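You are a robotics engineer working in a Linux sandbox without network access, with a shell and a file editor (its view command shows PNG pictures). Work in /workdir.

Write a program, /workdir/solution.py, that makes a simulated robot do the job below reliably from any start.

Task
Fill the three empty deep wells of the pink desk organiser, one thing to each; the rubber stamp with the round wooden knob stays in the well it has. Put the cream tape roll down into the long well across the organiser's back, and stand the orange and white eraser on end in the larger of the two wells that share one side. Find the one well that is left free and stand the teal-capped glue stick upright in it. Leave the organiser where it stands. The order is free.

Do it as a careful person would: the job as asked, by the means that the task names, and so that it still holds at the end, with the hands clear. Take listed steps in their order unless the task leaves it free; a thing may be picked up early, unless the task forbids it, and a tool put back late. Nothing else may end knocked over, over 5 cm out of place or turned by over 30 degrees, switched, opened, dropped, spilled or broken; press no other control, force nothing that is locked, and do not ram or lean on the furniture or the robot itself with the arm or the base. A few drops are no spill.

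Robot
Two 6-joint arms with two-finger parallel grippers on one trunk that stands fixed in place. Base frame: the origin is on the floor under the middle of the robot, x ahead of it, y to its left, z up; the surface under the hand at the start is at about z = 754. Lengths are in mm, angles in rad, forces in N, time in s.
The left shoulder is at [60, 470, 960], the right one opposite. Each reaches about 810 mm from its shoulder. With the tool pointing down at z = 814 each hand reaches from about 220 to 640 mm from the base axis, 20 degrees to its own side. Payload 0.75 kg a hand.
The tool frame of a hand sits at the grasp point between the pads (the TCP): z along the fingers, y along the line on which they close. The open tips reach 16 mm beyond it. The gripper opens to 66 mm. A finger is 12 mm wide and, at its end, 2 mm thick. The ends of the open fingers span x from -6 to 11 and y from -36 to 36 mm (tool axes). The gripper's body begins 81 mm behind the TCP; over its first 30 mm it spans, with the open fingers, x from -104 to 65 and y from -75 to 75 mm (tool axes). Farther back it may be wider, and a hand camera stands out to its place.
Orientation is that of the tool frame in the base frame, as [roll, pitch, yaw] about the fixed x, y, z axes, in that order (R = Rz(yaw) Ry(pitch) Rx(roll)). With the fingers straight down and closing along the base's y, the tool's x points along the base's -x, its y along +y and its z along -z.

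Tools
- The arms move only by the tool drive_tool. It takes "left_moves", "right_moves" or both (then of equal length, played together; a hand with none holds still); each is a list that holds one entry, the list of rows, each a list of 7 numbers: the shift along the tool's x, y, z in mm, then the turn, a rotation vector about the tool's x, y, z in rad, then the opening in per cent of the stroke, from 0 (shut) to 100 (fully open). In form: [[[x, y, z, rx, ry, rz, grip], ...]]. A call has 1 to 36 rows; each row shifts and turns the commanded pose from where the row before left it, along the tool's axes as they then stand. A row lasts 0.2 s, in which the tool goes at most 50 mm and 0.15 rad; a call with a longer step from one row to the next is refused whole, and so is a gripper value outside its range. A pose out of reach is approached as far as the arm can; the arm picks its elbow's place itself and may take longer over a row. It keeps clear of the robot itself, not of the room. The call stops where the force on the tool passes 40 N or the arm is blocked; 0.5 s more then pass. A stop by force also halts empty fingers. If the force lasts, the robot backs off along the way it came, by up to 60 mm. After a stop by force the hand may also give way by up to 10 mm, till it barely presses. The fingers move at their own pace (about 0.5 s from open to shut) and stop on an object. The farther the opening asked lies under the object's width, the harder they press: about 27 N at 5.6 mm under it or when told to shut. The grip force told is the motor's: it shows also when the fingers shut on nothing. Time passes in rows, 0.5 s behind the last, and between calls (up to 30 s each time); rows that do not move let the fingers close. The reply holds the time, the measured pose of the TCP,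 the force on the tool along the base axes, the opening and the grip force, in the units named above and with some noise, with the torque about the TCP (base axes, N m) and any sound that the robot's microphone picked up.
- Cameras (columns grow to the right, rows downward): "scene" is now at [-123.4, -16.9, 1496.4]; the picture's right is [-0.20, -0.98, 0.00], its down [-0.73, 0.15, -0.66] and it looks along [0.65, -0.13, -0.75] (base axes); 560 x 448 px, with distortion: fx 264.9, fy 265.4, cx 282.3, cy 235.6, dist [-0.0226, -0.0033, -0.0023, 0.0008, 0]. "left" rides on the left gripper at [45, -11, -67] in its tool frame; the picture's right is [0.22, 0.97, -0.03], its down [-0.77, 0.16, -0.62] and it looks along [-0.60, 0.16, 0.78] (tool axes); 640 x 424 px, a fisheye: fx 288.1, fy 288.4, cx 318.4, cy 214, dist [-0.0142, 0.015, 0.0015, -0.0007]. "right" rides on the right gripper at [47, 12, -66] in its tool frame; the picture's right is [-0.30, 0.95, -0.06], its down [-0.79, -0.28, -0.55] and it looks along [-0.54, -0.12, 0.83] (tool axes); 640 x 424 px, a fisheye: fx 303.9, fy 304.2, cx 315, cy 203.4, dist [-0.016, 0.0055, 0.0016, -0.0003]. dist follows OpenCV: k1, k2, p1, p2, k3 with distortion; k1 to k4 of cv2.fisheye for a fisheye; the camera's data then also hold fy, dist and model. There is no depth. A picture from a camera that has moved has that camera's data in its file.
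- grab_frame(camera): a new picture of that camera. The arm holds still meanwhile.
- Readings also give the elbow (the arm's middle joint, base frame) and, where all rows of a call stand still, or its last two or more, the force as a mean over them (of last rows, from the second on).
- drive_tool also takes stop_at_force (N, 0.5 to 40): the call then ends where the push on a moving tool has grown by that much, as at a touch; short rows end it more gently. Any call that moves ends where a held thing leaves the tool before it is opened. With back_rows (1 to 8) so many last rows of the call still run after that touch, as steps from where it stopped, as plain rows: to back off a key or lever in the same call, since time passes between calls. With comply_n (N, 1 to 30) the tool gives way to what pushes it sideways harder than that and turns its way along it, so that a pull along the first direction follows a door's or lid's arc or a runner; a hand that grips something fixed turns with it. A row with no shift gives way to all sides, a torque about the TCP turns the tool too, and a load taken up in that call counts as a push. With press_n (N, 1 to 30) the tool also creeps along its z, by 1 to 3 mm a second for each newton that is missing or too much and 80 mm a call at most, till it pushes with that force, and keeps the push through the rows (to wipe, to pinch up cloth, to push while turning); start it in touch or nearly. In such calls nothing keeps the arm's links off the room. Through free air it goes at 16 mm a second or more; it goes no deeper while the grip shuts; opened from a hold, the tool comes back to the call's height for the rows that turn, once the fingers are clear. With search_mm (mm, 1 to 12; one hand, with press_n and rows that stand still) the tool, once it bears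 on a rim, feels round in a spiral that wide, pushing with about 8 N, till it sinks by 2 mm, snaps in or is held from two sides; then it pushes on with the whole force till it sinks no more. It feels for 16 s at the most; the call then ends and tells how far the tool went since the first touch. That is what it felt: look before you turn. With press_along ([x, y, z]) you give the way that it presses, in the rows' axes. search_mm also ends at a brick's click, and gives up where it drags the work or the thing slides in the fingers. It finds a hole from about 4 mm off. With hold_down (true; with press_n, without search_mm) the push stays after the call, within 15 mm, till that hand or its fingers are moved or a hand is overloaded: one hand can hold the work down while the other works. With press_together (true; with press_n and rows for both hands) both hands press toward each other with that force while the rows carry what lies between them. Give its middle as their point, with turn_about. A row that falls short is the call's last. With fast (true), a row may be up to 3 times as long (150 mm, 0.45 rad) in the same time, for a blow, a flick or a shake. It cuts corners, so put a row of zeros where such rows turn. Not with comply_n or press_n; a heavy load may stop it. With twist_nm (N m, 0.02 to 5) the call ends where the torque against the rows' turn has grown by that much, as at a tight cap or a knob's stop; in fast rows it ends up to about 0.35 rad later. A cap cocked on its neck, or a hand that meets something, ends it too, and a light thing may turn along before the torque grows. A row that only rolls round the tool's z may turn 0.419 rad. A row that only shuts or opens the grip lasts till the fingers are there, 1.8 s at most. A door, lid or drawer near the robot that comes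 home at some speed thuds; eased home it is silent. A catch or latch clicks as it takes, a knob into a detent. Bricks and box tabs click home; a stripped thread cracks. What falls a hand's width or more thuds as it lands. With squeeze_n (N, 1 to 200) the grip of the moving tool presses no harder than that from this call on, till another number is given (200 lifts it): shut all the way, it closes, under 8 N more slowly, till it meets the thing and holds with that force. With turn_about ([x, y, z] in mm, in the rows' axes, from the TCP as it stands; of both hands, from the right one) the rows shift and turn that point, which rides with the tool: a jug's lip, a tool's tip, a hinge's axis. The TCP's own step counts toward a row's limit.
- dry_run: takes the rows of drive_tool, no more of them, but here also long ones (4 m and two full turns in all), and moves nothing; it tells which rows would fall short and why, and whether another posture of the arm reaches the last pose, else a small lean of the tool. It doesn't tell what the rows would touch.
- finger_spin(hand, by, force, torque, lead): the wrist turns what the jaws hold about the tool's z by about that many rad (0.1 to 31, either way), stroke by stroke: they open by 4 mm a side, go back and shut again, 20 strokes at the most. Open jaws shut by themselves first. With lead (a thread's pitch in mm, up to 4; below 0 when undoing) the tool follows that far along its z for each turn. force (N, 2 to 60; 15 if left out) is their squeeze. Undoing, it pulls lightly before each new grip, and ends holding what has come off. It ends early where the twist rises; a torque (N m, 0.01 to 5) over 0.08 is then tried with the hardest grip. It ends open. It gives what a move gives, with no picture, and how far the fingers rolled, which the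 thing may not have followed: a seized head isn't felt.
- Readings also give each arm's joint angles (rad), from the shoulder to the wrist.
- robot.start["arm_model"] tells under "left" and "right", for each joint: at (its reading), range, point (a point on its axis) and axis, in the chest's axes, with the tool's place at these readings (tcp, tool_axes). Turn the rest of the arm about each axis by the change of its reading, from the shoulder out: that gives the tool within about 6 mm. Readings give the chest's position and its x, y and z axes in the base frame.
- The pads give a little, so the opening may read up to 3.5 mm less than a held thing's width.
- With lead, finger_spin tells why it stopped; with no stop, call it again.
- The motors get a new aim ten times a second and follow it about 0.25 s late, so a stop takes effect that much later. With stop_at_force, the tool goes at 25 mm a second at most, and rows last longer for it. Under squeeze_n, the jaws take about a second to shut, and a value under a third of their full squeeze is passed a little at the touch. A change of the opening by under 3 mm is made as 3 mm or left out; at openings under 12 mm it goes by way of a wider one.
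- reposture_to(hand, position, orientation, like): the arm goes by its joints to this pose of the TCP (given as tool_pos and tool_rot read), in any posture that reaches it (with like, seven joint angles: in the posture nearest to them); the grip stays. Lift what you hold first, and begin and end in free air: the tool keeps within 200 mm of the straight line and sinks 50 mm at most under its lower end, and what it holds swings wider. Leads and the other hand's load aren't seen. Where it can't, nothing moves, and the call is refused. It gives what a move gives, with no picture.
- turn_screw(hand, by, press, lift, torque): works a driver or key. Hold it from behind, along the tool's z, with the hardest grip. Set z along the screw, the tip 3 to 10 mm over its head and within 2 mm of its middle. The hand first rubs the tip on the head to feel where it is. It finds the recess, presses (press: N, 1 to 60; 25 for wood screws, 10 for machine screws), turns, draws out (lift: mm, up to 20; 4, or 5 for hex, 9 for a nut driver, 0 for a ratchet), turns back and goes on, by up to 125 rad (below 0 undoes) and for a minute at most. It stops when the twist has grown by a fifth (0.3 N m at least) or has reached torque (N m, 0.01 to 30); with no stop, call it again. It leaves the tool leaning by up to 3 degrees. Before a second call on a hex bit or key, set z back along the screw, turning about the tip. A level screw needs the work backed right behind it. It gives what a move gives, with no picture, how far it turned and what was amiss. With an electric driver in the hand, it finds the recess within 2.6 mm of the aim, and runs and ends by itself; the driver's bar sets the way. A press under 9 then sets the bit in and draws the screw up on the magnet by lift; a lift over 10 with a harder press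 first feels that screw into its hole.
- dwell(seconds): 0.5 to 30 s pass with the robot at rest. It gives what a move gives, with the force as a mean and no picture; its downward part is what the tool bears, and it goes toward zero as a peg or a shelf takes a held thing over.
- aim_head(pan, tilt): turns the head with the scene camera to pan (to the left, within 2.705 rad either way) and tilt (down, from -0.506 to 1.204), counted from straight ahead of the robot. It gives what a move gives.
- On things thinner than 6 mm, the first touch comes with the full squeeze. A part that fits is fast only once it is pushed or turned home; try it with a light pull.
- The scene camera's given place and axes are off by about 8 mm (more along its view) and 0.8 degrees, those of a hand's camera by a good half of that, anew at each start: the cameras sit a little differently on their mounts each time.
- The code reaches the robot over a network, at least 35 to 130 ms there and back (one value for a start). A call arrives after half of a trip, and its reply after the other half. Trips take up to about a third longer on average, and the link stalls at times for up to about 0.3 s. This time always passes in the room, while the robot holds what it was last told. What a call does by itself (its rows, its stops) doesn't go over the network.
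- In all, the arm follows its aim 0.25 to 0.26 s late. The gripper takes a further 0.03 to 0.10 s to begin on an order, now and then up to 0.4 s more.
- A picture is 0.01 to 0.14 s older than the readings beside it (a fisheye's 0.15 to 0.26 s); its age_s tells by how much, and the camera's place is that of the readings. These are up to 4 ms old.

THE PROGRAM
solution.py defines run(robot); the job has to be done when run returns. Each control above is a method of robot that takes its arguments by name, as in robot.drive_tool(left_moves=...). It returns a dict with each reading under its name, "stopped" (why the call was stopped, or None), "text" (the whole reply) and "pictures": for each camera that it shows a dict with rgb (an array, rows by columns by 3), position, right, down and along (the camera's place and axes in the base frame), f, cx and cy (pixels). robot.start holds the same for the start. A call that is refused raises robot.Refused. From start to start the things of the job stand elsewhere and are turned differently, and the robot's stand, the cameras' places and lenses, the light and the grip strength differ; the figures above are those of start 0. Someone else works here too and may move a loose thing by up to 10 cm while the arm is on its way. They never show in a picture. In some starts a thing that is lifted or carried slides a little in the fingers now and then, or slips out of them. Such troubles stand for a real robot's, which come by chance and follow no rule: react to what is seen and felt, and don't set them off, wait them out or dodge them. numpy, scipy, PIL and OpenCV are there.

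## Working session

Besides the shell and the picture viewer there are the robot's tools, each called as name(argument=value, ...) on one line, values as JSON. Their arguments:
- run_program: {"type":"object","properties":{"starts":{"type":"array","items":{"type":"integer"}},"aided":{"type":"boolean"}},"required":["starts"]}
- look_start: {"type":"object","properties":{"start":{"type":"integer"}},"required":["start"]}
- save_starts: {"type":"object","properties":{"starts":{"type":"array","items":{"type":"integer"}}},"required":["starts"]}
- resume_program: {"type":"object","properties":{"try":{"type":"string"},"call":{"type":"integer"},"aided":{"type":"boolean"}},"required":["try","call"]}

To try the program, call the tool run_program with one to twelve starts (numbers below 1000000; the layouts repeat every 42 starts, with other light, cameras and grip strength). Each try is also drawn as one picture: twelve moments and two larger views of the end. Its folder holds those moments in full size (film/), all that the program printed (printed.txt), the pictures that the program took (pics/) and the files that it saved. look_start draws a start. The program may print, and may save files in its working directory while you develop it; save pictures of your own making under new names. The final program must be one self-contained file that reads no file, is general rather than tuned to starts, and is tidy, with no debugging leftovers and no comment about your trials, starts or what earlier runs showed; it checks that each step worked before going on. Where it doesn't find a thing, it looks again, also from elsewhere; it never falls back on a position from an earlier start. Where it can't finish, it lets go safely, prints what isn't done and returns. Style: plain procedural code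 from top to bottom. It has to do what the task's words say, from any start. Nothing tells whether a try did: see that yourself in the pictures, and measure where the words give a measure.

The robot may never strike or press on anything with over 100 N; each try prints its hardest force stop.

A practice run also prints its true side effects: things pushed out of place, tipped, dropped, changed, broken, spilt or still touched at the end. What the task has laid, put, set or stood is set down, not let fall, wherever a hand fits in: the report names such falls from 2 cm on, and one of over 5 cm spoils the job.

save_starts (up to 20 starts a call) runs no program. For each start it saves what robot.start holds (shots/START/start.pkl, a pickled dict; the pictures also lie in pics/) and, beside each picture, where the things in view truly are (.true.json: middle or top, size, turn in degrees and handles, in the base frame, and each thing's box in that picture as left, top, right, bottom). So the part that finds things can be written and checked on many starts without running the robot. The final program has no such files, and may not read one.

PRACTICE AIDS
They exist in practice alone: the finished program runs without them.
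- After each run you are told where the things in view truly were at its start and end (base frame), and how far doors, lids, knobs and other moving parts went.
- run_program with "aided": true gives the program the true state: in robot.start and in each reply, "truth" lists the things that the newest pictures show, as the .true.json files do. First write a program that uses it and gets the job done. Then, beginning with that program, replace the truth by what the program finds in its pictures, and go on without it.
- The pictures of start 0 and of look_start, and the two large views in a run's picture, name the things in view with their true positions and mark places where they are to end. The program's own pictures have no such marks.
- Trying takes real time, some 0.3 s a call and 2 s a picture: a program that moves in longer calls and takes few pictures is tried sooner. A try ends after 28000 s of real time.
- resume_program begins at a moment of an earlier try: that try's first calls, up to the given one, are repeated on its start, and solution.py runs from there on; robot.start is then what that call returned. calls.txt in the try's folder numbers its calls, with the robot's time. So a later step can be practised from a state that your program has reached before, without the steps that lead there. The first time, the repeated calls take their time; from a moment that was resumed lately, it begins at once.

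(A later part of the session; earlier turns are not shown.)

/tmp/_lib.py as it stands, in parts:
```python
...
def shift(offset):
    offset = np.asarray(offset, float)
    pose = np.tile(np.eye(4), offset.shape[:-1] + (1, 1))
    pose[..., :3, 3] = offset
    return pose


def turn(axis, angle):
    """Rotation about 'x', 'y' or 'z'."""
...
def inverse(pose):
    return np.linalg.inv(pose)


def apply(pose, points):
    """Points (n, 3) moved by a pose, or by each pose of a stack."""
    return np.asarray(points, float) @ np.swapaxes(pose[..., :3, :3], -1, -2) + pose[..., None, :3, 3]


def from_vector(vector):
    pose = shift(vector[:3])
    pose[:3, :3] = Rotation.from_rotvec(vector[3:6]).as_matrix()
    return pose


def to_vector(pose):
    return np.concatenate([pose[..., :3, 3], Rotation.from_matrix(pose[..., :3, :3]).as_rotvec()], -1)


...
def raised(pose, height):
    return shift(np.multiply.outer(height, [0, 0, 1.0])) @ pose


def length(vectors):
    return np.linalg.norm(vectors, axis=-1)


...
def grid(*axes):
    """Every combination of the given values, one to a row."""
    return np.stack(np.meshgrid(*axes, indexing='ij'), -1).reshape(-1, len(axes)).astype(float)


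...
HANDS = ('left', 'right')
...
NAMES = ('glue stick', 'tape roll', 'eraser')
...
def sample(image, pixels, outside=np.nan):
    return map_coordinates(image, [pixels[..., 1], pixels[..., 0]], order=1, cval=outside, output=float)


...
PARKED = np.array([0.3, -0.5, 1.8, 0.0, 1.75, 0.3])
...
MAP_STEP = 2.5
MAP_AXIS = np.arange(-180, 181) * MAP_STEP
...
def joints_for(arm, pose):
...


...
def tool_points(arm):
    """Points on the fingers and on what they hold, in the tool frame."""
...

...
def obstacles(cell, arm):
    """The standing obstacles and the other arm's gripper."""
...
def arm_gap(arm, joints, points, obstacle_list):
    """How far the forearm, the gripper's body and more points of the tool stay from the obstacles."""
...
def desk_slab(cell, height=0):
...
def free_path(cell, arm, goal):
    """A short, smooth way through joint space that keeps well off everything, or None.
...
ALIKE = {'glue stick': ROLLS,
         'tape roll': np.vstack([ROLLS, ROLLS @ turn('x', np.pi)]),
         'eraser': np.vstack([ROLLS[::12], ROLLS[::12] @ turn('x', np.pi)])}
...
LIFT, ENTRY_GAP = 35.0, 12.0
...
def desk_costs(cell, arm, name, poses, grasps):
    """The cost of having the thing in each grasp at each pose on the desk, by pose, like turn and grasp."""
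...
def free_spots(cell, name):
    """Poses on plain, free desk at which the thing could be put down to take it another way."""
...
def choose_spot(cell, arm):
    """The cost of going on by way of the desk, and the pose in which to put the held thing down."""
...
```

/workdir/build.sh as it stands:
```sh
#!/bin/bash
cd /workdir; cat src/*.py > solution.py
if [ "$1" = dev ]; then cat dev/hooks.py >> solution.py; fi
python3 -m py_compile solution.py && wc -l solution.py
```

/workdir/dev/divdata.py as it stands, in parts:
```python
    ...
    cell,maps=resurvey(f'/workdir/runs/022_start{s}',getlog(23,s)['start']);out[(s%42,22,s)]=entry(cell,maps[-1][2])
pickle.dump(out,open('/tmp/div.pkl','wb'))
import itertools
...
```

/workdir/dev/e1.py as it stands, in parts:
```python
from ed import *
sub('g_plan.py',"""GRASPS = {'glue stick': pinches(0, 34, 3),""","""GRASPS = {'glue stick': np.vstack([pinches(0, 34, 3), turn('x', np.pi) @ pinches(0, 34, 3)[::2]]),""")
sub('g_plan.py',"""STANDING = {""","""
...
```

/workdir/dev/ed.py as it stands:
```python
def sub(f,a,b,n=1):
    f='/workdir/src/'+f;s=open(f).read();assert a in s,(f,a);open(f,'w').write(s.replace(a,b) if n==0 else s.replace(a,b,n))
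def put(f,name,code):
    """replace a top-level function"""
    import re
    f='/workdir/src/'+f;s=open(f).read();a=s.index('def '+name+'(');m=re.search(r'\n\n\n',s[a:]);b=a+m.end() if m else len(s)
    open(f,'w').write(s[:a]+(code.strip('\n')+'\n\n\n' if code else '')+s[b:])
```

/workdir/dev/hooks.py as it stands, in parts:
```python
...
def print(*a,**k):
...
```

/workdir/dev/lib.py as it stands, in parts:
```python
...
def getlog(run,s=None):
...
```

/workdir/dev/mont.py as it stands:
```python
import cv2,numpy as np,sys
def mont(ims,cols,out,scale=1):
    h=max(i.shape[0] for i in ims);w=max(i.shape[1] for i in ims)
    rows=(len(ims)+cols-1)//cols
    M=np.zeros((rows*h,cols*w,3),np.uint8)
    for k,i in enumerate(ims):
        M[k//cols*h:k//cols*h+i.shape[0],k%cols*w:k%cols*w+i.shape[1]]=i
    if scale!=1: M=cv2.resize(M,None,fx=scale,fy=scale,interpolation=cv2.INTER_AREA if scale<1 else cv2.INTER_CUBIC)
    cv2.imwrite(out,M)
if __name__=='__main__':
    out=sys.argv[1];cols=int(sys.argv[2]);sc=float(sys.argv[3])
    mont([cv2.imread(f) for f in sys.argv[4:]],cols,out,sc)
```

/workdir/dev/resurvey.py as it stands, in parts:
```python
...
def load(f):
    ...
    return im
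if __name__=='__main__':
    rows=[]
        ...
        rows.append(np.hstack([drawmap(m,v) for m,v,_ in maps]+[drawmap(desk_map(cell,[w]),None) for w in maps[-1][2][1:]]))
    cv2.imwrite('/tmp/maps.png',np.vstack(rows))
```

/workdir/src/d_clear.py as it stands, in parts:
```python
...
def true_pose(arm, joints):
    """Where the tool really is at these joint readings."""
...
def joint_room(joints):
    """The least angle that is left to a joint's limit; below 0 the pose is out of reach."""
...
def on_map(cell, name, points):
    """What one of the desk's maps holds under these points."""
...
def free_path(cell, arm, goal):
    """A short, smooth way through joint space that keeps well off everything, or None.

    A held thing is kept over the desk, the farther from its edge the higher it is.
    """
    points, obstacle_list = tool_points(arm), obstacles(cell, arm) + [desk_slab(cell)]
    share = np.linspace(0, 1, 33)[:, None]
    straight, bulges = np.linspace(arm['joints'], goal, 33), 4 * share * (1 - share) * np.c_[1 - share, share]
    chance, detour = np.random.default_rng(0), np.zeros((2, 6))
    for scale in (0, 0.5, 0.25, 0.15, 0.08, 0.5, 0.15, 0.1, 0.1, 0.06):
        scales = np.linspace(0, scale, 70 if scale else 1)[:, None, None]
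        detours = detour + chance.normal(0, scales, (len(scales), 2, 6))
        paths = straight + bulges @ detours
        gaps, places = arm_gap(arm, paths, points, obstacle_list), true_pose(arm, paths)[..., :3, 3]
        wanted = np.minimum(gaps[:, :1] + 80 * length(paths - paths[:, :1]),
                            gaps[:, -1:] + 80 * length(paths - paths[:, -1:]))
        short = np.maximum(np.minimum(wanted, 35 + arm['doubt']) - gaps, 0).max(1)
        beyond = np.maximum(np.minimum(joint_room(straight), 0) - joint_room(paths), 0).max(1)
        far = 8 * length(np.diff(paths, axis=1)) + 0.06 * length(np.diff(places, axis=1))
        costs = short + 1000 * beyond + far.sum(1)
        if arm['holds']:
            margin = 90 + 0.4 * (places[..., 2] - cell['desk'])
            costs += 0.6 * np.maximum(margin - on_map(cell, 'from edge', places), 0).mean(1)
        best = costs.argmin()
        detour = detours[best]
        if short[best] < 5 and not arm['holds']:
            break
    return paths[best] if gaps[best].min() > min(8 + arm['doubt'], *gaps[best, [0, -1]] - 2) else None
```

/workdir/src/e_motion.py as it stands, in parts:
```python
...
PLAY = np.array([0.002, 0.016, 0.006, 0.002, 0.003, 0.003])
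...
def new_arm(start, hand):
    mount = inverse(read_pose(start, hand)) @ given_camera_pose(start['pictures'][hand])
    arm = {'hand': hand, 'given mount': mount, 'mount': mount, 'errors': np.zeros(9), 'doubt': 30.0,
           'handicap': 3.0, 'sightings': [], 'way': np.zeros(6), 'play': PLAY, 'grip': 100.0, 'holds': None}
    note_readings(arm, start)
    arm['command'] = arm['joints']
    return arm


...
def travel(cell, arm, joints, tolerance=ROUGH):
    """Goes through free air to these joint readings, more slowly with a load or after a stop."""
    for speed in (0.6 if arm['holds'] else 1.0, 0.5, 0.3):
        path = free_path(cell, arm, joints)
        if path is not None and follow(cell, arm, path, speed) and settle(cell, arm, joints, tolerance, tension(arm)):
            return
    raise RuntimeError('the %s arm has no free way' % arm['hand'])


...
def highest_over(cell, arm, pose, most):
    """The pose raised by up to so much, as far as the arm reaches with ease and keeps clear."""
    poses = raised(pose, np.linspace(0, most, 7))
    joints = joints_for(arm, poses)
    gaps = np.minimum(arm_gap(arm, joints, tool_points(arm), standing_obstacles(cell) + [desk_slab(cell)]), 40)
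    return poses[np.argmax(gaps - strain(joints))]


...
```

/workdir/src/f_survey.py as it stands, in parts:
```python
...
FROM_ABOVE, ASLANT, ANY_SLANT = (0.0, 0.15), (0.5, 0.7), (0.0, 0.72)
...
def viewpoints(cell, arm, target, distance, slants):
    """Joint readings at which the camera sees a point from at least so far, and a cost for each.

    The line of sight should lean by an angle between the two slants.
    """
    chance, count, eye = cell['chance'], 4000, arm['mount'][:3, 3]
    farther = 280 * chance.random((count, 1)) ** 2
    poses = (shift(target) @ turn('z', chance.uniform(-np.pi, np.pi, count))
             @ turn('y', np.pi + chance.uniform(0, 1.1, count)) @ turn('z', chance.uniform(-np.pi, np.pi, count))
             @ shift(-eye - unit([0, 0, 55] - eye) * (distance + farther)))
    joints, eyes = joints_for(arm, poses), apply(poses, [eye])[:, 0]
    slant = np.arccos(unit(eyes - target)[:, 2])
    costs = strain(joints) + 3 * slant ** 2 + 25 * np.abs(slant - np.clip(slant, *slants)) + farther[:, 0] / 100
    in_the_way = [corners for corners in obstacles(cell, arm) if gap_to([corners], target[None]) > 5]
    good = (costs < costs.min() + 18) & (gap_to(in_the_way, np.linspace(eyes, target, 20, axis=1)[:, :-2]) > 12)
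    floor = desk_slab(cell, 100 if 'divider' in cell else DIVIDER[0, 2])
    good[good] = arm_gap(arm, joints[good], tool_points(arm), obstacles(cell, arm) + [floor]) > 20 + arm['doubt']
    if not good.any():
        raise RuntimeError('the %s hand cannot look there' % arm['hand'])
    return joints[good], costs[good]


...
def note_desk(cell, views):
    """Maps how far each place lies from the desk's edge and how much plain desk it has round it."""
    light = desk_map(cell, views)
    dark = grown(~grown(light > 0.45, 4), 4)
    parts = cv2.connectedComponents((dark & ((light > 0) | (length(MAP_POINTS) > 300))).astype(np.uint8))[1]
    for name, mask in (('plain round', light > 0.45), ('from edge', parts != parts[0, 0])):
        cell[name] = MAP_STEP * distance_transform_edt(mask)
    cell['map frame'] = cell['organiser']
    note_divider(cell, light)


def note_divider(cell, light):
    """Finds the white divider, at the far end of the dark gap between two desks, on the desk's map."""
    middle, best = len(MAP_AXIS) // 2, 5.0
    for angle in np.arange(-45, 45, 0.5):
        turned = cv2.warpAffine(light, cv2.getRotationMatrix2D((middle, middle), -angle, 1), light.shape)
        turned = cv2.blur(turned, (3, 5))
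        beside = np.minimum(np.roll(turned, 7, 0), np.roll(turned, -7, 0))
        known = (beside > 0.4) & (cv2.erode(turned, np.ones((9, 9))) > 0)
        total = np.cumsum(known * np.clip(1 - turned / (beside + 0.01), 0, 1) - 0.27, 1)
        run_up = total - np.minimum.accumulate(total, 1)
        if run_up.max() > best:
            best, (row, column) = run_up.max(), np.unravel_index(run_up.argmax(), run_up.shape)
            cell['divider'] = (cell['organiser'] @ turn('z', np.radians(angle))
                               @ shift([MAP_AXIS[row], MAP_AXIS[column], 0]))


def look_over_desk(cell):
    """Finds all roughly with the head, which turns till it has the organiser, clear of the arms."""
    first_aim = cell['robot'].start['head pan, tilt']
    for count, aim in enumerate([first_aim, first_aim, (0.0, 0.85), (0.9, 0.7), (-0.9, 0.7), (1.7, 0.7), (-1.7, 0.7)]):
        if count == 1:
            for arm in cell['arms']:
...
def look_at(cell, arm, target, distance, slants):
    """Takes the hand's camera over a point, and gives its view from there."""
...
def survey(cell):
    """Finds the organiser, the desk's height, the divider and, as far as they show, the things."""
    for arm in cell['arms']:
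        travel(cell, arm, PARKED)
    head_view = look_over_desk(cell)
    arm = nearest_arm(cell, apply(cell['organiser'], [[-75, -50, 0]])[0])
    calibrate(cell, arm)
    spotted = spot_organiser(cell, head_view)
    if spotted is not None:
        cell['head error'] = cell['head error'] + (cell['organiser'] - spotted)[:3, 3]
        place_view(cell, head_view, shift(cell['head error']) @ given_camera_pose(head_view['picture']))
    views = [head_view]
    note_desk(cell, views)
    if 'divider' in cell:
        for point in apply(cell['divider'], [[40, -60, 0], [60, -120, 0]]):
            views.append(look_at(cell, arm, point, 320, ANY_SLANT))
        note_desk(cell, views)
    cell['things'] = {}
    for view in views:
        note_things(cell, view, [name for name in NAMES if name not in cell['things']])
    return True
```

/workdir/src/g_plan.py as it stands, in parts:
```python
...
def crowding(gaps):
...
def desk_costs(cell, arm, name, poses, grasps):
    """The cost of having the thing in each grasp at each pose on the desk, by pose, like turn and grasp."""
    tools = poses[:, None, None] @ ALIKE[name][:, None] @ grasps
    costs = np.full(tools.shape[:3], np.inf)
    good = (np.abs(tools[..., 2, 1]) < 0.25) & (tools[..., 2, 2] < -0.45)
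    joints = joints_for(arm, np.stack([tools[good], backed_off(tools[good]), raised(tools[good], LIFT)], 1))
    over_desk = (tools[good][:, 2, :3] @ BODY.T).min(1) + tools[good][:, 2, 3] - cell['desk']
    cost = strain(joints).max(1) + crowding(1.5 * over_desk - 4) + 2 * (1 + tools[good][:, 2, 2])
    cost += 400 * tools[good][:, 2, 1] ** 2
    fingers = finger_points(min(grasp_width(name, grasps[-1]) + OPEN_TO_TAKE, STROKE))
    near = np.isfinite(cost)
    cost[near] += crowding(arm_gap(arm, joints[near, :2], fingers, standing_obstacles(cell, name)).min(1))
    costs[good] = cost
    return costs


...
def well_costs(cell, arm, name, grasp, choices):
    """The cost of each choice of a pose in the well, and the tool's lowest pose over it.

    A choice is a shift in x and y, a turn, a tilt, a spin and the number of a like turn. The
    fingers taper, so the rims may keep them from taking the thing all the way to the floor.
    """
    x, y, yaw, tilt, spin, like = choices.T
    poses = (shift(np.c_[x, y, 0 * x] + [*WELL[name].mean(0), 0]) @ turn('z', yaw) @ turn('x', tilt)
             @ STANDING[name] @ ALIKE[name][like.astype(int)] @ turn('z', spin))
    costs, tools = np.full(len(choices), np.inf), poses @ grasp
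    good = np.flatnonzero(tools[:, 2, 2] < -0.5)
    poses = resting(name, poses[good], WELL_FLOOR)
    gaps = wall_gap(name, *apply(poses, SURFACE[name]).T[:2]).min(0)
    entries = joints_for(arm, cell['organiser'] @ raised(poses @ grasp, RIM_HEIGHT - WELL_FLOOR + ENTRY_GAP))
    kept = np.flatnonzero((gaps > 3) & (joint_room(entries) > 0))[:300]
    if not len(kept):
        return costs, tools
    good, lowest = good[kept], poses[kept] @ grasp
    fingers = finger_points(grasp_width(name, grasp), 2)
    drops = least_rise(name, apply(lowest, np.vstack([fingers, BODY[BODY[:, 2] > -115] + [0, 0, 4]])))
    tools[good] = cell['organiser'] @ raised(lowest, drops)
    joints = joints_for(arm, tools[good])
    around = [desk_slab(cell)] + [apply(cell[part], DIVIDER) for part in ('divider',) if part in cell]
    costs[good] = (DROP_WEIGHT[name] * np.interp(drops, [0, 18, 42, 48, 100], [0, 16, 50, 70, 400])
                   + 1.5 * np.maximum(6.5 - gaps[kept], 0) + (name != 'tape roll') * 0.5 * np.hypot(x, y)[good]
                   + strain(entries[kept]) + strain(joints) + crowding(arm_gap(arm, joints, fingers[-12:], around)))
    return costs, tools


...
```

```bash
cd /workdir/dev && export OMP_NUM_THREADS=1 && cat > divshow.py <<'E'
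from lib import *
out=pickle.load(open('/tmp/div.pkl','rb'))
def strip(m,v):
    P=apply(from_vector(v),grid(np.arange(-50,51,1.5),np.arange(-330,300,1.5),[0])).reshape(68,-1,3)
    return sample(m.T,(P-MAP_AXIS[0])/MAP_STEP,0)
if __name__=='__main__':
    rows=[]
    for k,ref in [((3,22,1011),(3,18,213)),((37,22,1003),(37,15,37)),((38,16,38),(38,17,206)),((40,16,40),(40,17,208)),((22,20,232),(22,13,22)),((22,13,22),)*2,((24,13,24),)*2,((24,20,234),(24,13,24)),((9,14,9),)*2,((12,16,96),)*2,((17,14,17),)*2,((14,14,14),)*2,((30,15,30),)*2,((10,14,10),)*2]:
        e=out[k];v=out[ref]['div'];ims=[]
        for m,eye in list(zip(e['maps'],e['eyes']))+[(0*e['maps'][0],np.zeros(3))]*(3-len(e['maps'])):
            im=cv2.cvtColor(np.clip(strip(m,v)*200,0,255).astype(np.uint8),cv2.COLOR_GRAY2BGR);ey=apply(inverse(from_vector(v)),[eye])[0]
            cv2.putText(im,'%d/%d eye %.0f %.0f %.0f'%(*k[1:],*ey),(2,10),0,.35,(0,0,255));cv2.line(im,(220,50),(220,67),(0,200,0));im[-1]=255;im[:,-1]=255;ims.append(im)
        rows.append(np.hstack(ims))
    cv2.imwrite('/tmp/maps.png',np.vstack(rows))
E
python divshow.py
```

```text
(no output)
```

View /tmp/maps.png

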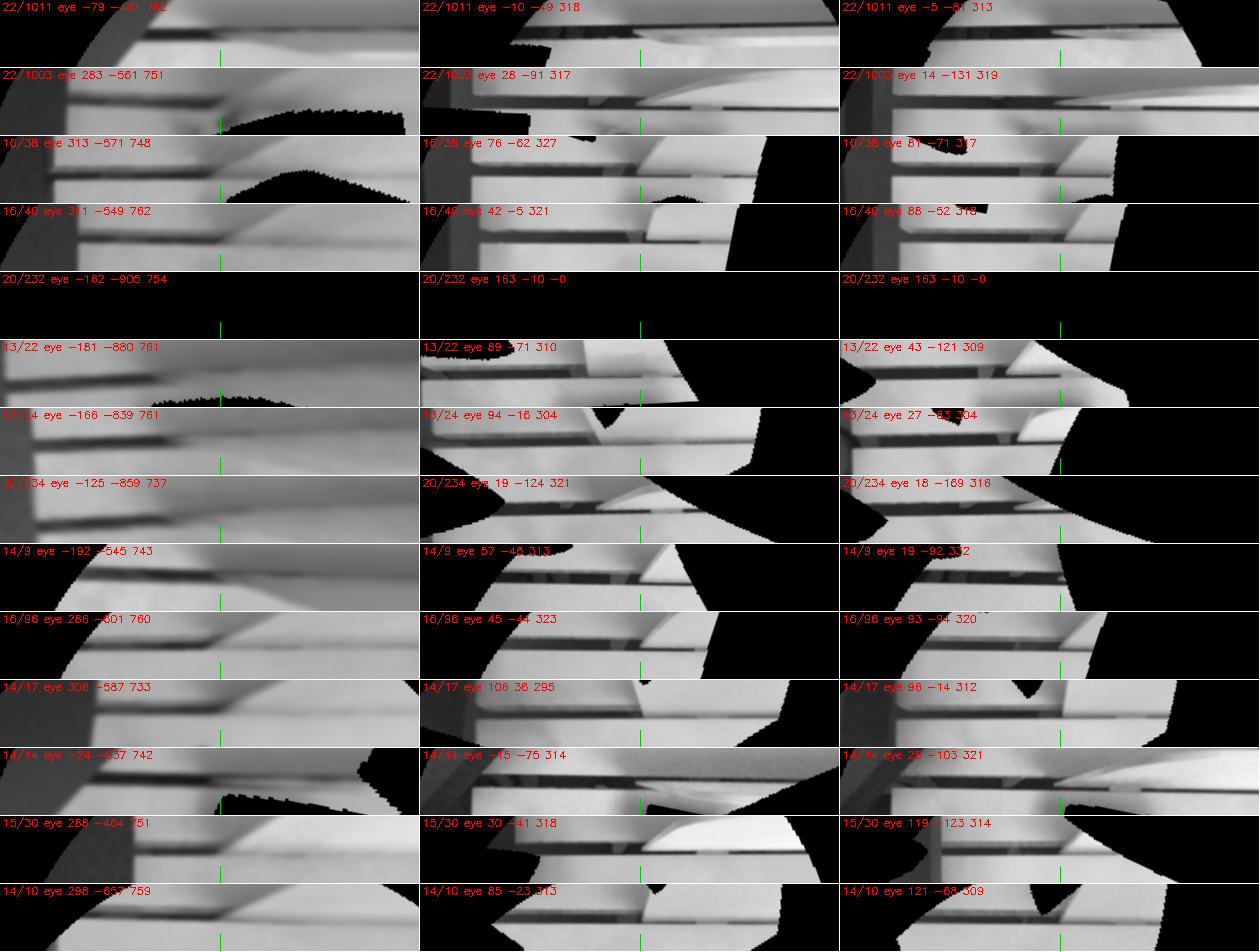

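```bash
cd /workdir/dev && export OMP_NUM_THREADS=1 && cat > divest.py <<'E'
from divshow import *
def est(light):
    middle, best = len(MAP_AXIS) // 2, 5.0;res=None
    for angle in np.arange(-45, 45, 0.5):
        turned = cv2.warpAffine(light, cv2.getRotationMatrix2D((middle, middle), -angle, 1), light.shape)
        turned = cv2.blur(turned, (3, 7))
        beside = np.minimum(np.roll(turned, 8, 0), np.roll(turned, -8, 0))
        known = (beside > 0.4) & (cv2.erode(turned, np.ones((9, 9))) > 0)
        darkness = known * np.clip(1 - turned / (beside + 0.01), 0, 1)
        total = np.cumsum(darkness - 0.27, 1)
        run_up = total - np.minimum.accumulate(total, 1)
        if run_up.max() > best:
            best, row = run_up.max(), run_up.max(1).argmax()
            d=darkness[row];top=np.sort(d)[-20];t=np.cumsum(d-0.68*top);column=(t-np.minimum.accumulate(t)).argmax()
            res=(to_vector(turn('z', np.radians(angle))@ shift([MAP_AXIS[row], MAP_AXIS[column], 0])),d,column,top,best)
    return res
merge=lambda ms:np.ma.median(np.ma.masked_equal(ms,0),0).filled(0).astype(np.float32)
if __name__=='__main__':
  import itertools
  im=np.full((500,1200,3),255,np.uint8)
  for l,g in itertools.groupby(sorted(out),lambda k:k[0]):
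    s=[]
    for k in g:
        e=out[k];r=est(merge(e['maps']));h=est(e['maps'][0])
        s.append('%d %s h %s'%(k[2],'-' if r is None else '%.0f %.0f %.1f'%(*r[0][:2],np.degrees(r[0][5])),'-' if h is None else '%.0f %.0f'%tuple(h[0][:2]-r[0][:2])))
        if r: cv2.polylines(im,[np.c_[(np.arange(361)-r[2])*5+600,499-r[1]*600].astype(np.int32)],0,np.random.randint(0,200,3).tolist())
    print(l,' | '.join(s))
  cv2.imwrite('/tmp/maps.png',im)
E
python divest.py
```

```text
0 84 -235 -79 4.0 h 9 -15 | 210 -232 -86 4.0 h 1 -11
1 211 -182 -52 -4.0 h 0 -9
2 2 -193 -70 1.5 h 3 -2 | 212 -193 -70 1.5 h 4 -6
3 213 -212 -227 15.5 h 0 3 | 1011 -213 -228 16.0 h 2 1 | 1011 -212 -227 15.5 h 2 1
4 4 -193 -52 -7.0 h 2 -7 | 214 -192 -51 -6.5 h -8 -8
5 5 -279 -42 2.0 h 10 -5 | 215 -276 -45 2.0 h 2 -5
6 216 -277 6 -7.5 h 4 -15
7 7 -296 38 -19.0 h -9 -2 | 217 -294 38 -19.0 h -12 -15
8 218 -258 72 -15.0 h -6 -14
9 9 -219 -193 14.5 h -2 -8 | 51 -217 -195 15.0 h -3 -19 | 219 -220 -194 15.0 h -3 -19
10 10 -339 -25 -5.5 h -3 1 | 10 -339 -25 -5.5 h -5 1 | 220 -340 -33 -5.5 h -3 6 | 220 -340 -35 -5.5 h -3 9
11 11 -273 55 -17.0 h 0 -16 | 221 -274 52 -17.0 h -10 -10
12 96 -202 -210 18.0 h 3 -14 | 222 -205 -211 18.0 h 1 -8
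13 13 -268 -1 -2.5 h -0 -7 | 223 -268 2 -2.5 h -3 -10
14 14 -133 -106 10.5 h -4 -2 | 224 -134 -106 11.5 h -2 -3
15 15 -323 -9 -9.5 h -6 -67 | 225 -327 -41 -10.0 h -14 -48
16 16 -184 -81 1.0 h 2 -10 | 226 -185 -86 2.0 h 1 -7
17 17 -247 96 -17.5 h -5 -1 | 227 -248 94 -17.0 h 1 2
18 228 -140 -100 9.5 h -2 -2
19 19 -310 -74 2.5 h -2 -3 | 229 -310 -74 2.5 h 1 0
20 20 -260 38 -16.0 h 2 -5 | 230 -262 39 -15.5 h -4 -4
21 21 -167 -105 16.0 h -1 -2 | 231 -167 -105 16.0 h -2 -1
22 22 -169 -73 -1.5 h 9 -9 | 232 - h -
23 107 -302 -109 -8.5 h 1 -5 | 233 -302 -112 -7.5 h -5 -9
24 24 -200 -50 -5.0 h 1 -8 | 234 -199 -47 -4.5 h 16 -20
25 25 -169 -127 16.0 h 2 -4 | 235 -169 -126 16.5 h 2 -8
26 236 -277 -21 6.5 h 6 -7
27 69 -215 -149 18.0 h 3 -10 | 111 -215 -146 18.0 h 2 -5 | 237 -216 -144 18.0 h -0 -10
28 28 -212 -123 16.0 h 11 -40 | 238 -212 -124 15.5 h 14 -37
29 113 -138 -74 3.5 h -0 -20
30 30 -279 -18 -19.5 h -0 -5
31 31 -153 -113 20.5 h 4 -7
32 32 -152 -52 -2.0 h 1 -4
33 33 -271 31 -5.0 h 9 -11 | 201 -271 29 -5.0 h -1 -7
34 34 -224 -94 8.5 h 1 -4 | 202 -221 -96 8.5 h 1 -1
35 35 -289 -147 15.5 h 8 -8 | 203 -287 -152 15.5 h 2 -2
36 36 -319 28 -15.0 h -1 3 | 204 -318 31 -15.5 h -5 -15
37 37 -169 -80 1.0 h 4 -3 | 205 -168 -79 1.5 h 5 -2 | 1003 -169 -75 1.0 h 2 -4 | 1003 -169 -73 1.0 h 1 -3
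38 38 -139 -120 18.5 h 5 -8 | 38 -139 -120 18.5 h 6 -7 | 206 -138 -123 18.5 h 4 -5
39 39 -277 -53 17.5 h 0 0 | 207 -274 -52 17.5 h 0 -2 | 1005 -274 -52 17.5 h 2 -5
40 40 -203 -99 10.5 h 2 -3 | 208 -203 -105 11.5 h -0 -4
41 41 -254 -122 6.0 h 1 -5 | 209 -255 -120 5.5 h -8 -1
```

View /tmp/maps.png

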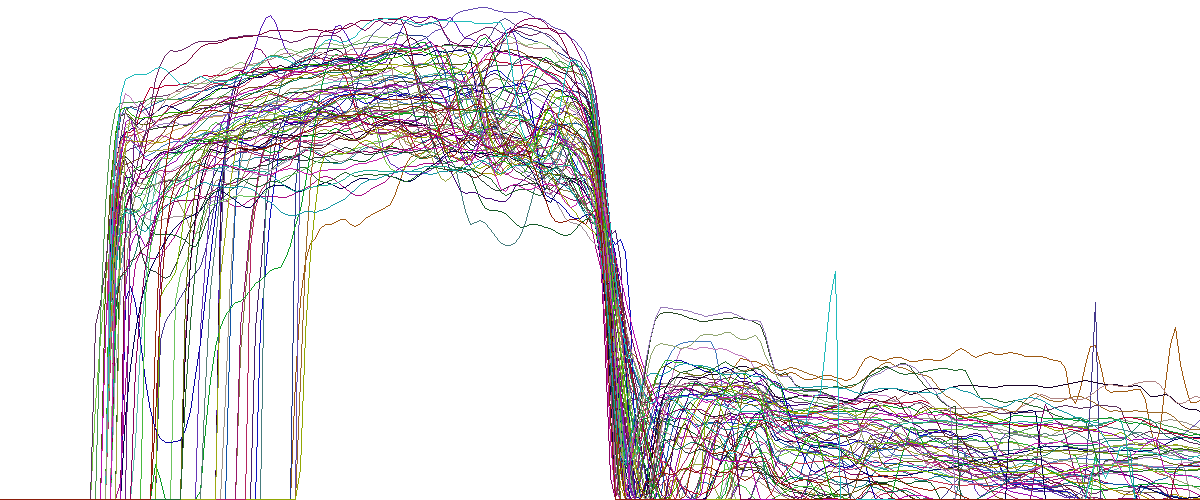

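```bash
cd /workdir/dev && export OMP_NUM_THREADS=1 && python - <<'E'
from ed import *
put('f_survey.py','note_divider','''
def note_divider(cell, light):
    """Finds the white divider on the desk's map. It begins where the dark gap between two desks narrows."""
    def run_up(values):
        total = np.cumsum(values, -1)
        return total - np.minimum.accumulate(total, -1)

    middle, best = len(MAP_AXIS) // 2, 4.0
    for angle in np.arange(-45, 45, 0.5):
        turned = cv2.warpAffine(light, cv2.getRotationMatrix2D((middle, middle), -angle, 1), light.shape)
        turned = cv2.blur(turned, (3, 7))
        beside = np.minimum(np.roll(turned, 8, 0), np.roll(turned, -8, 0))
        known = (beside > 0.4) & (cv2.erode(turned, np.ones((9, 9))) > 0)
        darkness = known * np.clip(1 - turned / (beside + 0.01), 0, 1)
        scores = run_up(darkness - 0.3).max(1)
        if scores.max() > best:
            best, row = scores.max(), scores.argmax()
            column = run_up(darkness[row] - 0.63 * np.sort(darkness[row])[-20]).argmax()
            cell['divider'] = (cell['organiser'] @ turn('z', np.radians(angle))
                               @ shift([MAP_AXIS[row], MAP_AXIS[column], 0]))
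''')
E
python - <<'E'
from divest import *
import itertools
for l,g in itertools.groupby(sorted(out),lambda k:k[0]):
    s=[]
    for k in g:
        e=out[k];c={'organiser':np.eye(4)};h=dict(c);note_divider(c,merge(e['maps']));note_divider(h,e['maps'][0])
        s.append('%.0f %.0f h %.0f'%(*c['divider'][:2,3],h['divider'][1,3]-c['divider'][1,3]) if 'divider' in h else '-')
    print(l,' | '.join(s),end=' ;; ')
E
cat fp.py
```

```text
0 -235 -77 h -17 | -232 -84 h -11 ;; 1 -182 -52 h -7 ;; 2 -193 -68 h -2 | -193 -68 h -6 ;; 3 -213 -225 h 3 | -214 -225 h 1 | -212 -227 h 3 ;; 4 -192 -49 h -7 | -192 -51 h -6 ;; 5 -279 -42 h -5 | -276 -45 h -3 ;; 6 -277 6 h -13 ;; 7 -296 38 h -3 | -294 38 h -12 ;; 8 -257 74 h -11 ;; 9 -219 -191 h -8 | -217 -195 h -16 | -220 -194 h -16 ;; 10 -339 -25 h 1 | -339 -23 h 1 | -339 -25 h 1 | -339 -25 h 1 ;; 11 -273 55 h -16 | -274 52 h -8 ;; 12 -202 -210 h -12 | -205 -211 h -8 ;; 13 -268 -1 h -5 | -268 2 h -10 ;; 14 -133 -104 h -2 | -134 -106 h -3 ;; 15 -323 -9 h -67 | -327 -39 h -50 ;; 16 -184 -78 h -10 | -185 -84 h -9 ;; 17 -247 96 h 1 | -248 97 h -0 ;; 18 -140 -100 h -2 ;; 19 -310 -74 h -0 | -310 -71 h 0 ;; 20 -260 38 h -5 | -262 39 h -2 ;; 21 -168 -103 h -5 | -167 -105 h 2 ;; 22 -169 -68 h -12 | - ;; 23 -302 -107 h -8 | -302 -112 h -7 ;; 24 -200 -48 h -8 | -199 -47 h -18 ;; 25 -170 -124 h -4 | -169 -123 h -11 ;; 26 -277 -19 h -9 ;; 27 -215 -146 h -10 | -216 -144 h -7 | -216 -144 h -10 ;; 28 -212 -123 h -38 | -213 -121 h -40 ;; 29 -138 -74 h -20 ;; 30 -279 -18 h -3 ;; 31 -153 -111 h -7 ;; 32 -152 -52 h -1 ;; 33 -271 31 h -8 | -271 29 h -7 ;; 34 -224 -92 h -4 | -221 -94 h -1 ;; 35 -289 -147 h -8 | -287 -152 h -2 ;; 36 -318 31 h 0 | -318 34 h -13 ;; 37 -169 -78 h -3 | -168 -79 h -2 | -169 -75 h -2 | -169 -70 h -3 ;; 38 -139 -120 h -6 | -139 -120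 h -5 | -139 -120 h -5 ;; 39 -277 -53 h 0 | -275 -50 h -2 | -274 -52 h -2 ;; 40 -203 -96 h -3 | -203 -105 h -4 ;; 41 -254 -122 h -2 | -255 -120 h 2 ;; from lib import *
"""fp.py step runs: false positives of the finder on logged views"""
import re
step=int(sys.argv[1])
for f in sorted(sum([glob.glob(f'/workdir/runs/{int(r):03d}_*/log.pkl') for r in sys.argv[2:]],[])):
    D=pickle.load(open(f,'rb'));T={};TT={}
    for n,(a,k,r) in enumerate(D['log'],1):
        for t in r.get('truth') or []: T[t['name']]=t
        TT[n]=dict(T)
    cnt=0;good=0
    for n in pics(D):
        cam=D['log'][n-1][1]['camera']
        if cam!='scene' and pics(D).index(n)%step: continue
        c,arm,v=getview(D,n)
        if 'organiser' not in c or arm and (arm['holds'] or arm['opening']<60) : continue
        c['things']={};cnt+=1
        for name in note_things(c,v,NAMES):
            P=c['things'][name];e=length(P[:3,3]-TT[n][name]['centre'])
            if e>35: print('  ',f[14:-8],n,cam,name,'off %.0f'%e,(inverse(c['organiser'])@P)[:3,3].round(),P[2,:3].round(1))
            else: good+=1
    print(f[14:-8],cnt,good,flush=True)
```

```bash
cd /workdir/dev && export OMP_NUM_THREADS=1 && cat > p1005.py <<'E'
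from lib import *
D=getlog(23,1005);cell=dict(D['cell']);cell.update([c for k,c in D['cells'] if k==180][0]);arm=cell['arms'][0]
c,spot=choose_spot(cell,arm);tool=spot@inverse(arm['held at']);goal=joints_for(arm,raised(tool,LIFT))
if __name__=='__main__':
    print(arm['joints'].round(2),goal.round(2),spot[:3,3])
    obs=obstacles(cell,arm)+[desk_slab(cell)]
    for o in obs: print(o.mean(0).round(),arm_gap(arm,np.linspace(arm['joints'],goal,17),tool_points(arm),[o]).round())
    j=arm['joints'];print(free_path(cell,arm,goal) is not None,free_path(cell,arm,PARKED) is not None);arm['joints']=PARKED;print(free_path(cell,arm,goal) is not None)
E
python p1005.py
```

```text
[ 1.25  0.97  0.97 -0.4   0.68  0.73] [0.09 0.29 2.34 1.14 1.1  0.56] [302.88164452 268.14386413 789.9190414 ]
[-109.    0.  835.] [ 34.  58.  80.  98. 114. 128. 137. 138. 135. 130. 125. 120. 115. 101.  88.  76.  68.]
[  60.  470. 1000.] [175. 160. 145. 128. 113. 110. 105. 112. 116. 116. 124. 126. 121. 125. 118. 113. 104.]
[  60. -470. 1000.] [201. 232. 264. 299. 335. 373. 412. 446. 477. 507. 536. 565. 593. 616. 628. 639. 650.]
[414.  67. 809.] [ 20. -10. -15. -42. -67. -71. -72. -65. -44. -19.  -2.  10.  26.  41.  52.  63.  73.]
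[787. 344. 974.] [225. 203. 183. 166. 143. 125. 109.  93.  72.  49.  26.  -7.  -7.  -3.  14.  10.  25.]
[ 266. -410. 1253.] [146. 177. 212. 249. 287. 326. 365. 396. 427. 458. 487. 516. 545. 563. 574. 585. 595.]
[  0.   0. 759.] [ 24.   7.  -7. -19. -29. -36. -40. -42. -41. -38. -32. -25. -15.  -4.   8.  21.  35.]
False True
True
```

```bash
cd /workdir/dev && export OMP_NUM_THREADS=1 && cat > paths.py <<'E'
"""planner on hard queries between desk poses"""
from lib import *
import os
if not os.path.exists('/tmp/q.pkl'):
    Q=[];rng=np.random.default_rng(1)
    for r,s in [(23,1005),(20,228),(20,230),(20,236),(20,234),(19,224),(19,227),(18,213),(17,205),(17,206),(17,208),(15,31)]:
        D=getlog(r,s)
        for name in NAMES:
          cs=[c for k,c in D['cells'] if any(a['holds']==name for a in c['arms'])]
          for c in (cs[0],cs[-1]):
            cell=dict(D['cell']);cell.update(c);arm=[a for a in cell['arms'] if a['holds']][0]
            spots=free_spots(cell,name);C=desk_costs(cell,arm,name,spots,inverse(arm['held at'])[None])[...,0]
            I=np.argwhere(C<25)
            if len(I)<2: continue
            for t in range(2):
                J=np.array([joints_for(arm,raised(spots[a]@ALIKE[name][b]@inverse(arm['held at']),LIFT)) for a,b in I[rng.integers(len(I),size=12)]])
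                d=length((J[:,None]-J)*[3,1,1,1,1,.3]);a,b=np.unravel_index(d.argmax(),d.shape)
                Q.append((cell,HANDS.index(arm['hand']),J[a],J[b]))
    import p1005;Q.append((p1005.cell,0,p1005.arm['joints'],p1005.goal))
    pickle.dump(Q,open('/tmp/q.pkl','wb'))
Q=pickle.load(open('/tmp/q.pkl','rb'));R=[];t=time.time()
for cell,h,a,b in Q:
    arm=cell['arms'][h];arm['joints']=a;p=free_path(cell,arm,b)
    if p is None: R.append([np.nan]*4);continue
    g=arm_gap(arm,p,tool_points(arm),obstacles(cell,arm)+[desk_slab(cell)]);P=true_pose(arm,p)[:,:3,3]
    R.append([g.min()-min(g[0],g[-1],30),length(np.diff(p,axis=0)).sum(),P[:,2].max()-cell['desk'],on_map(cell,'from edge',P).min()])
R=np.array(R);print(len(R),'fail',np.isnan(R[:,0]).sum(),'last',R[-1],'t',(time.time()-t)/len(R));print(np.nanpercentile(R,[0,5,25,50,75,95,100],0).round(1))
E
time python paths.py
python - <<'E'
from ed import *
sub('d_clear.py',"""    chance, detour = np.random.default_rng(0), np.zeros((2, 6))
    for scale in (0, 0.5, 0.25, 0.15, 0.08, 0.5, 0.15, 0.1, 0.1, 0.06):
        scales = np.linspace(0, scale, 70 if scale else 1)[:, None, None]
        detours = detour + chance.normal(0, scales, (len(scales), 2, 6))
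""","""    detours = np.linspace(0, PARKED - straight[[0, -1]], 8)
    for scale in (0.5, 0.25, 0.15, 0.08, 0.4, 0.15, 0.1, 0.1, 0.06, 0):
""")
sub('d_clear.py',"""        detour = detours[best]
        if short[best] < 5 and not arm['holds']:
            break
""","""        if short[best] < 5 and not arm['holds']:
            break
        detours = cell['chance'].normal(detours[best], np.linspace(0, scale, 70)[:, None, None])
""")
E
python paths.py
```

```text
Traceback (most recent call last):
  File "/workdir/dev/paths.py", line 12, in <module>
    spots=free_spots(cell,name);C=desk_costs(cell,arm,name,spots,inverse(arm['held at'])[None])[...,0]
  File "/tmp/_lib.py", line 1376, in free_spots
    places = places[on_map(cell, 'plain round', places) > 45]
                    ~~~~~~^^^^^^^^^^^^^^^^^^^^^^^^^^^^^
  File "/tmp/_lib.py", line 785, in on_map
    return sample(cell[name].T, (apply(inverse(cell['map frame']), points) - MAP_AXIS[0]) / MAP_STEP, 0)
                  ~~~~^^^^^^
KeyError: 'plain round'

real	0m0.961s
user	0m0.807s
sys	0m0.138s
Traceback (most recent call last):
  File "/workdir/dev/paths.py", line 12, in <module>
    spots=free_spots(cell,name);C=desk_costs(cell,arm,name,spots,inverse(arm['held at'])[None])[...,0]
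  File "/tmp/_lib.py", line 1374, in free_spots
    places = places[on_map(cell, 'plain round', places) > 45]
                    ~~~~~~^^^^^^^^^^^^^^^^^^^^^^^^^^^^^
  File "/tmp/_lib.py", line 785, in on_map
    return sample(cell[name].T, (apply(inverse(cell['map frame']), points) - MAP_AXIS[0]) / MAP_STEP, 0)
                  ~~~~^^^^^^
KeyError: 'plain round'
```

```bash
cd /workdir/dev && export OMP_NUM_THREADS=1 && sed -i 's/(19,227),(18,213),(17,205),(17,206),(17,208),(15,31)\]/(19,227),(23,1011),(23,1003),(20,229),(20,235),(19,225),(19,226)]/' paths.py && sed -i 's/^import os$/import os\nif len(sys.argv)>1:\n    import lib;s=open("\/workdir\/runs\/023_start1005\/solution.py").read();exec(s[s.index("def free_path"):s.index("# ------------------------------------------------------------------ moving")],lib.__dict__);free_path=lib.free_path/' paths.py && python paths.py old; python paths.py
```

```text
157 fail 6 last [nan nan nan nan] t 0.1776223167492326
[[-15.3   1.6  58.4   0. ]
 [ -1.4   2.2  74.   26.3]
 [  0.    3.2 104.4  59.1]
 [  0.8   4.2 125.1  77.7]
 [  5.    5.1 144.4  95.5]
 [  5.    5.8 230.6 127.2]
 [  5.    6.1 305.9 153.5]]
157 fail 6 last [nan nan nan nan] t 0.17928034940342993
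[[-12.2   1.6  61.8   4.4]
 [ -1.4   2.2  84.   26.6]
 [  0.    3.2 106.   59.8]
 [  0.9   4.3 126.1  77.7]
 [  5.    5.1 150.6  95.6]
 [  5.    5.8 222.3 127.2]
 [  5.    6.1 327.6 156. ]]
```

```bash
cd /workdir/dev && export OMP_NUM_THREADS=1 && python - <<'E'
from ed import *
sub('d_clear.py',"costs = short + 1000 * beyond + far.sum(1)","costs = short + 0.15 * short ** 2 + 3000 * beyond + far.sum(1)")
E
python paths.py; python - <<'E'
from lib import *
Q=pickle.load(open('/tmp/q.pkl','rb'))
for i,(cell,h,a,b) in enumerate(Q):
    arm=cell['arms'][h];arm['joints']=a;r=[free_path(cell,arm,b) is None for _ in range(3)]
    if any(r): print(i,r,h,a.round(2),b.round(2))
E
```

```text
157 fail 0 last [  0.           3.53901851 311.34844705  71.77739631] t 0.1818153569652776
[[ -5.1   1.7  61.6   6.2]
 [  0.    2.4  89.1  28.9]
 [  0.    3.3 112.   56.2]
 [  0.6   4.3 136.9  73.9]
 [  5.    5.1 168.6  91.8]
 [  5.    5.8 312.1 126.6]
 [  5.    6.1 474.8 156.8]]
```

```bash
cd /workdir/dev && export OMP_NUM_THREADS=1 && python - <<'E'
from ed import *
sub('d_clear.py',"""            margin = 90 + 0.4 * (places[..., 2] - cell['desk'])
            costs += 0.6 * np.maximum(margin - on_map(cell, 'from edge', places), 0).mean(1)
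""","""            heights, from_edge = places[..., 2] - cell['desk'], on_map(cell, 'from edge', places)
            costs += (0.6 * np.maximum(90 + 0.4 * heights - from_edge, 0) + 0.06 * heights).mean(1)
""")
sub('d_clear.py',"A held thing is kept over the desk, the farther from its edge the higher it is.","A held thing is kept low over the desk, and the farther from its edge the higher it is.")
put('d_clear.py','strain','''
def strain(arm, joints):
    """A cost for postures near a limit or a goal that was missed, with a stretched elbow or a twisted forearm."""
    room = joint_room(joints)
    return (np.where(room > 0, 40 * np.maximum(0.12 - room, 0), np.inf)
            + sum(40 * np.maximum(0.6 - length((joints - goal)[..., :5]), 0) for goal in arm['missed goals'])
            + 25 * np.maximum(1 - joints[..., 2], 0) + 4 * np.maximum(np.abs(joints[..., 3]) - 0.7, 0))
''')
sub('e_motion.py',"strain(joints)","strain(arm, joints)")
sub('e_motion.py',"""'doubt': 30.0,
           'handicap': 3.0, 'sightings': [], 'way': np.zeros(6), 'play': PLAY, 'grip': 100.0, 'holds': None}""","""'doubt': 30.0, 'handicap': 3.0,
           'sightings': [], 'missed goals': [], 'way': np.zeros(6), 'play': PLAY, 'grip': 100.0, 'holds': None}""")
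sub('e_motion.py',"""            return
    raise RuntimeError('the %s arm has no free way'""","""            return
    arm['missed goals'].append(joints)
    raise RuntimeError('the %s arm has no free way'""")
sub('f_survey.py',"""    costs = strain(joints) + 3 * slant ** 2 + 25 * np.abs(slant - np.clip(slant, *slants)) + farther[:, 0] / 100""","""    costs = strain(arm, joints) + 3 * slant ** 2 + 25 * np.abs(slant - np.clip(slant, *slants)) + farther[:, 0] / 100""")
sub('g_plan.py',"cost = strain(joints)","cost = strain(arm, joints)")
sub('g_plan.py',"""                   + strain(entries[kept]) + strain(joints) + crowding(arm_gap(arm, joints, fingers[-12:], around)))""","""                   + strain(arm, entries[kept]) + strain(arm, joints)
                   + crowding(arm_gap(arm, joints, fingers[-12:], around)))""")
sub('f_survey.py',"""    if 'divider' in cell:
        for point in apply(cell['divider'], [[40, -60, 0], [60, -120, 0]]):
            views.append(look_at(cell, arm, point, 320, ANY_SLANT))
        note_desk(cell, views)
""","""    if 'divider' not in cell:
        for point in apply(cell['organiser'], grid([180, -180], [-140], [0])):
            views.append(look_at(cell, arm, point, 320, ANY_SLANT))
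        note_desk(cell, views)
    if 'divider' in cell:
        for point in apply(cell['divider'], [[40, -60, 0], [60, -120, 0]]):
            views.append(look_at(cell, arm, point, 320, ANY_SLANT))
        note_desk(cell, views)
""")
E
grep -n "strain(" ../src/*.py; awk 'length>120{print FILENAME": "FNR": "length}' ../src/*.py; python paths.py; grep -c STOPPED ../runs/0{13,14,15,16,17,18,19,20}_*/debug.txt | grep -v ":0" | sed 's/..\/runs\///;s/\/debug.txt//' | tr '\n' ' '
```

```text
../src/d_clear.py:43:def strain(arm, joints):
../src/e_motion.py:145:    return poses[np.argmax(gaps - strain(arm, joints))]
../src/f_survey.py:62:    costs = strain(arm, joints) + 3 * slant ** 2 + 25 * np.abs(slant - np.clip(slant, *slants)) + farther[:, 0] / 100
../src/g_plan.py:47:    cost = strain(arm, joints).max(1) + crowding(1.5 * over_desk - 4) + 2 * (1 + tools[good][:, 2, 2])
../src/g_plan.py:88:                   + strain(arm, entries[kept]) + strain(arm, joints)
157 fail 0 last [  0.           3.53901851 311.34844705  71.77739631] t 0.18682662848454373
[[ -5.1   1.6  58.7   0. ]
 [  0.    2.4  86.7  28.7]
 [  0.    3.3 108.5  56.2]
 [  0.8   4.3 132.1  74.2]
 [  5.    5.1 157.   94.1]
 [  5.    5.8 279.8 125.9]
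 [  5.    6.2 474.8 150.6]]
013_start2:1 013_start24:2 014_start10:2 015_start34:3 015_start36:2 017_start205:1 018_start213:3 018_start214:1 018_start215:1 018_start220:1 020_start230:1 020_start234:1 
```

```bash
cd /workdir && grep STOPPED runs/0{13,14,15,16,17,18,19,20}_*/debug.txt | sed 's/runs\///;s/\/debug.txt//' | cut -c1-130; bash build.sh dev
```

```text
013_start2:[135] STOPPED stopped in row 6 (right hand): the held thing left the tool; the commanded pose is now the measured one
013_start24:[137] STOPPED stopped in row 8 (left hand): the force on the tool passed its limit at 40 N (the readings are from afte
013_start24:[138] STOPPED stopped in row 7 (left hand): the force on the tool passed its limit at 40 N (the readings are from afte
014_start10:[42] STOPPED stopped in row 11 (left hand): the held thing left the tool; the commanded pose is now the measured one
014_start10:[83] STOPPED stopped in row 8 (right hand): the held thing left the tool; the commanded pose is now the measured one
015_start34:[107] STOPPED stopped in row 8 (left hand): the held thing left the tool; the commanded pose is now the measured one
015_start34:[129] STOPPED stopped in row 11 (left hand): the held thing left the tool; the commanded pose is now the measured one
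015_start34:[174] STOPPED stopped in row 8 (left hand): the held thing left the tool; the commanded pose is now the measured one
015_start36:[137] STOPPED stopped in row 7 (right hand): the held thing left the tool; the commanded pose is now the measured one
015_start36:[162] STOPPED stopped in row 8 (right hand): the held thing left the tool; the commanded pose is now the measured one
017_start205:[133] STOPPED stopped in row 8 (left hand): the held thing left the tool; the commanded pose is now the measured one
018_start213:[133] STOPPED stopped in row 7 (right hand): the held thing left the tool; the commanded pose is now the measured one
018_start213:[151] STOPPED stopped in row 9 (right hand): the held thing left the tool; the commanded pose is now the measured one
018_start213:[166] STOPPED stopped in row 9 (right hand): the held thing left the tool; the commanded pose is now the measured one
018_start214:[83] STOPPED stopped in row 8 (left hand): the held thing left the tool; the commanded pose is now the measured one
018_start215:[80] STOPPED stopped in row 7 (left hand): the held thing left the tool; the commanded pose is now the measured one
018_start220:[137] STOPPED stopped in row 9 (right hand): the held thing left the tool; the commanded pose is now the measured one
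020_start230:[127] STOPPED stopped in row 9 (right hand): the held thing left the tool; the commanded pose is now the measured one
020_start234:[114] STOPPED stopped in row 7 (left hand): the held thing left the tool; the commanded pose is now the measured one
1768 solution.py
```

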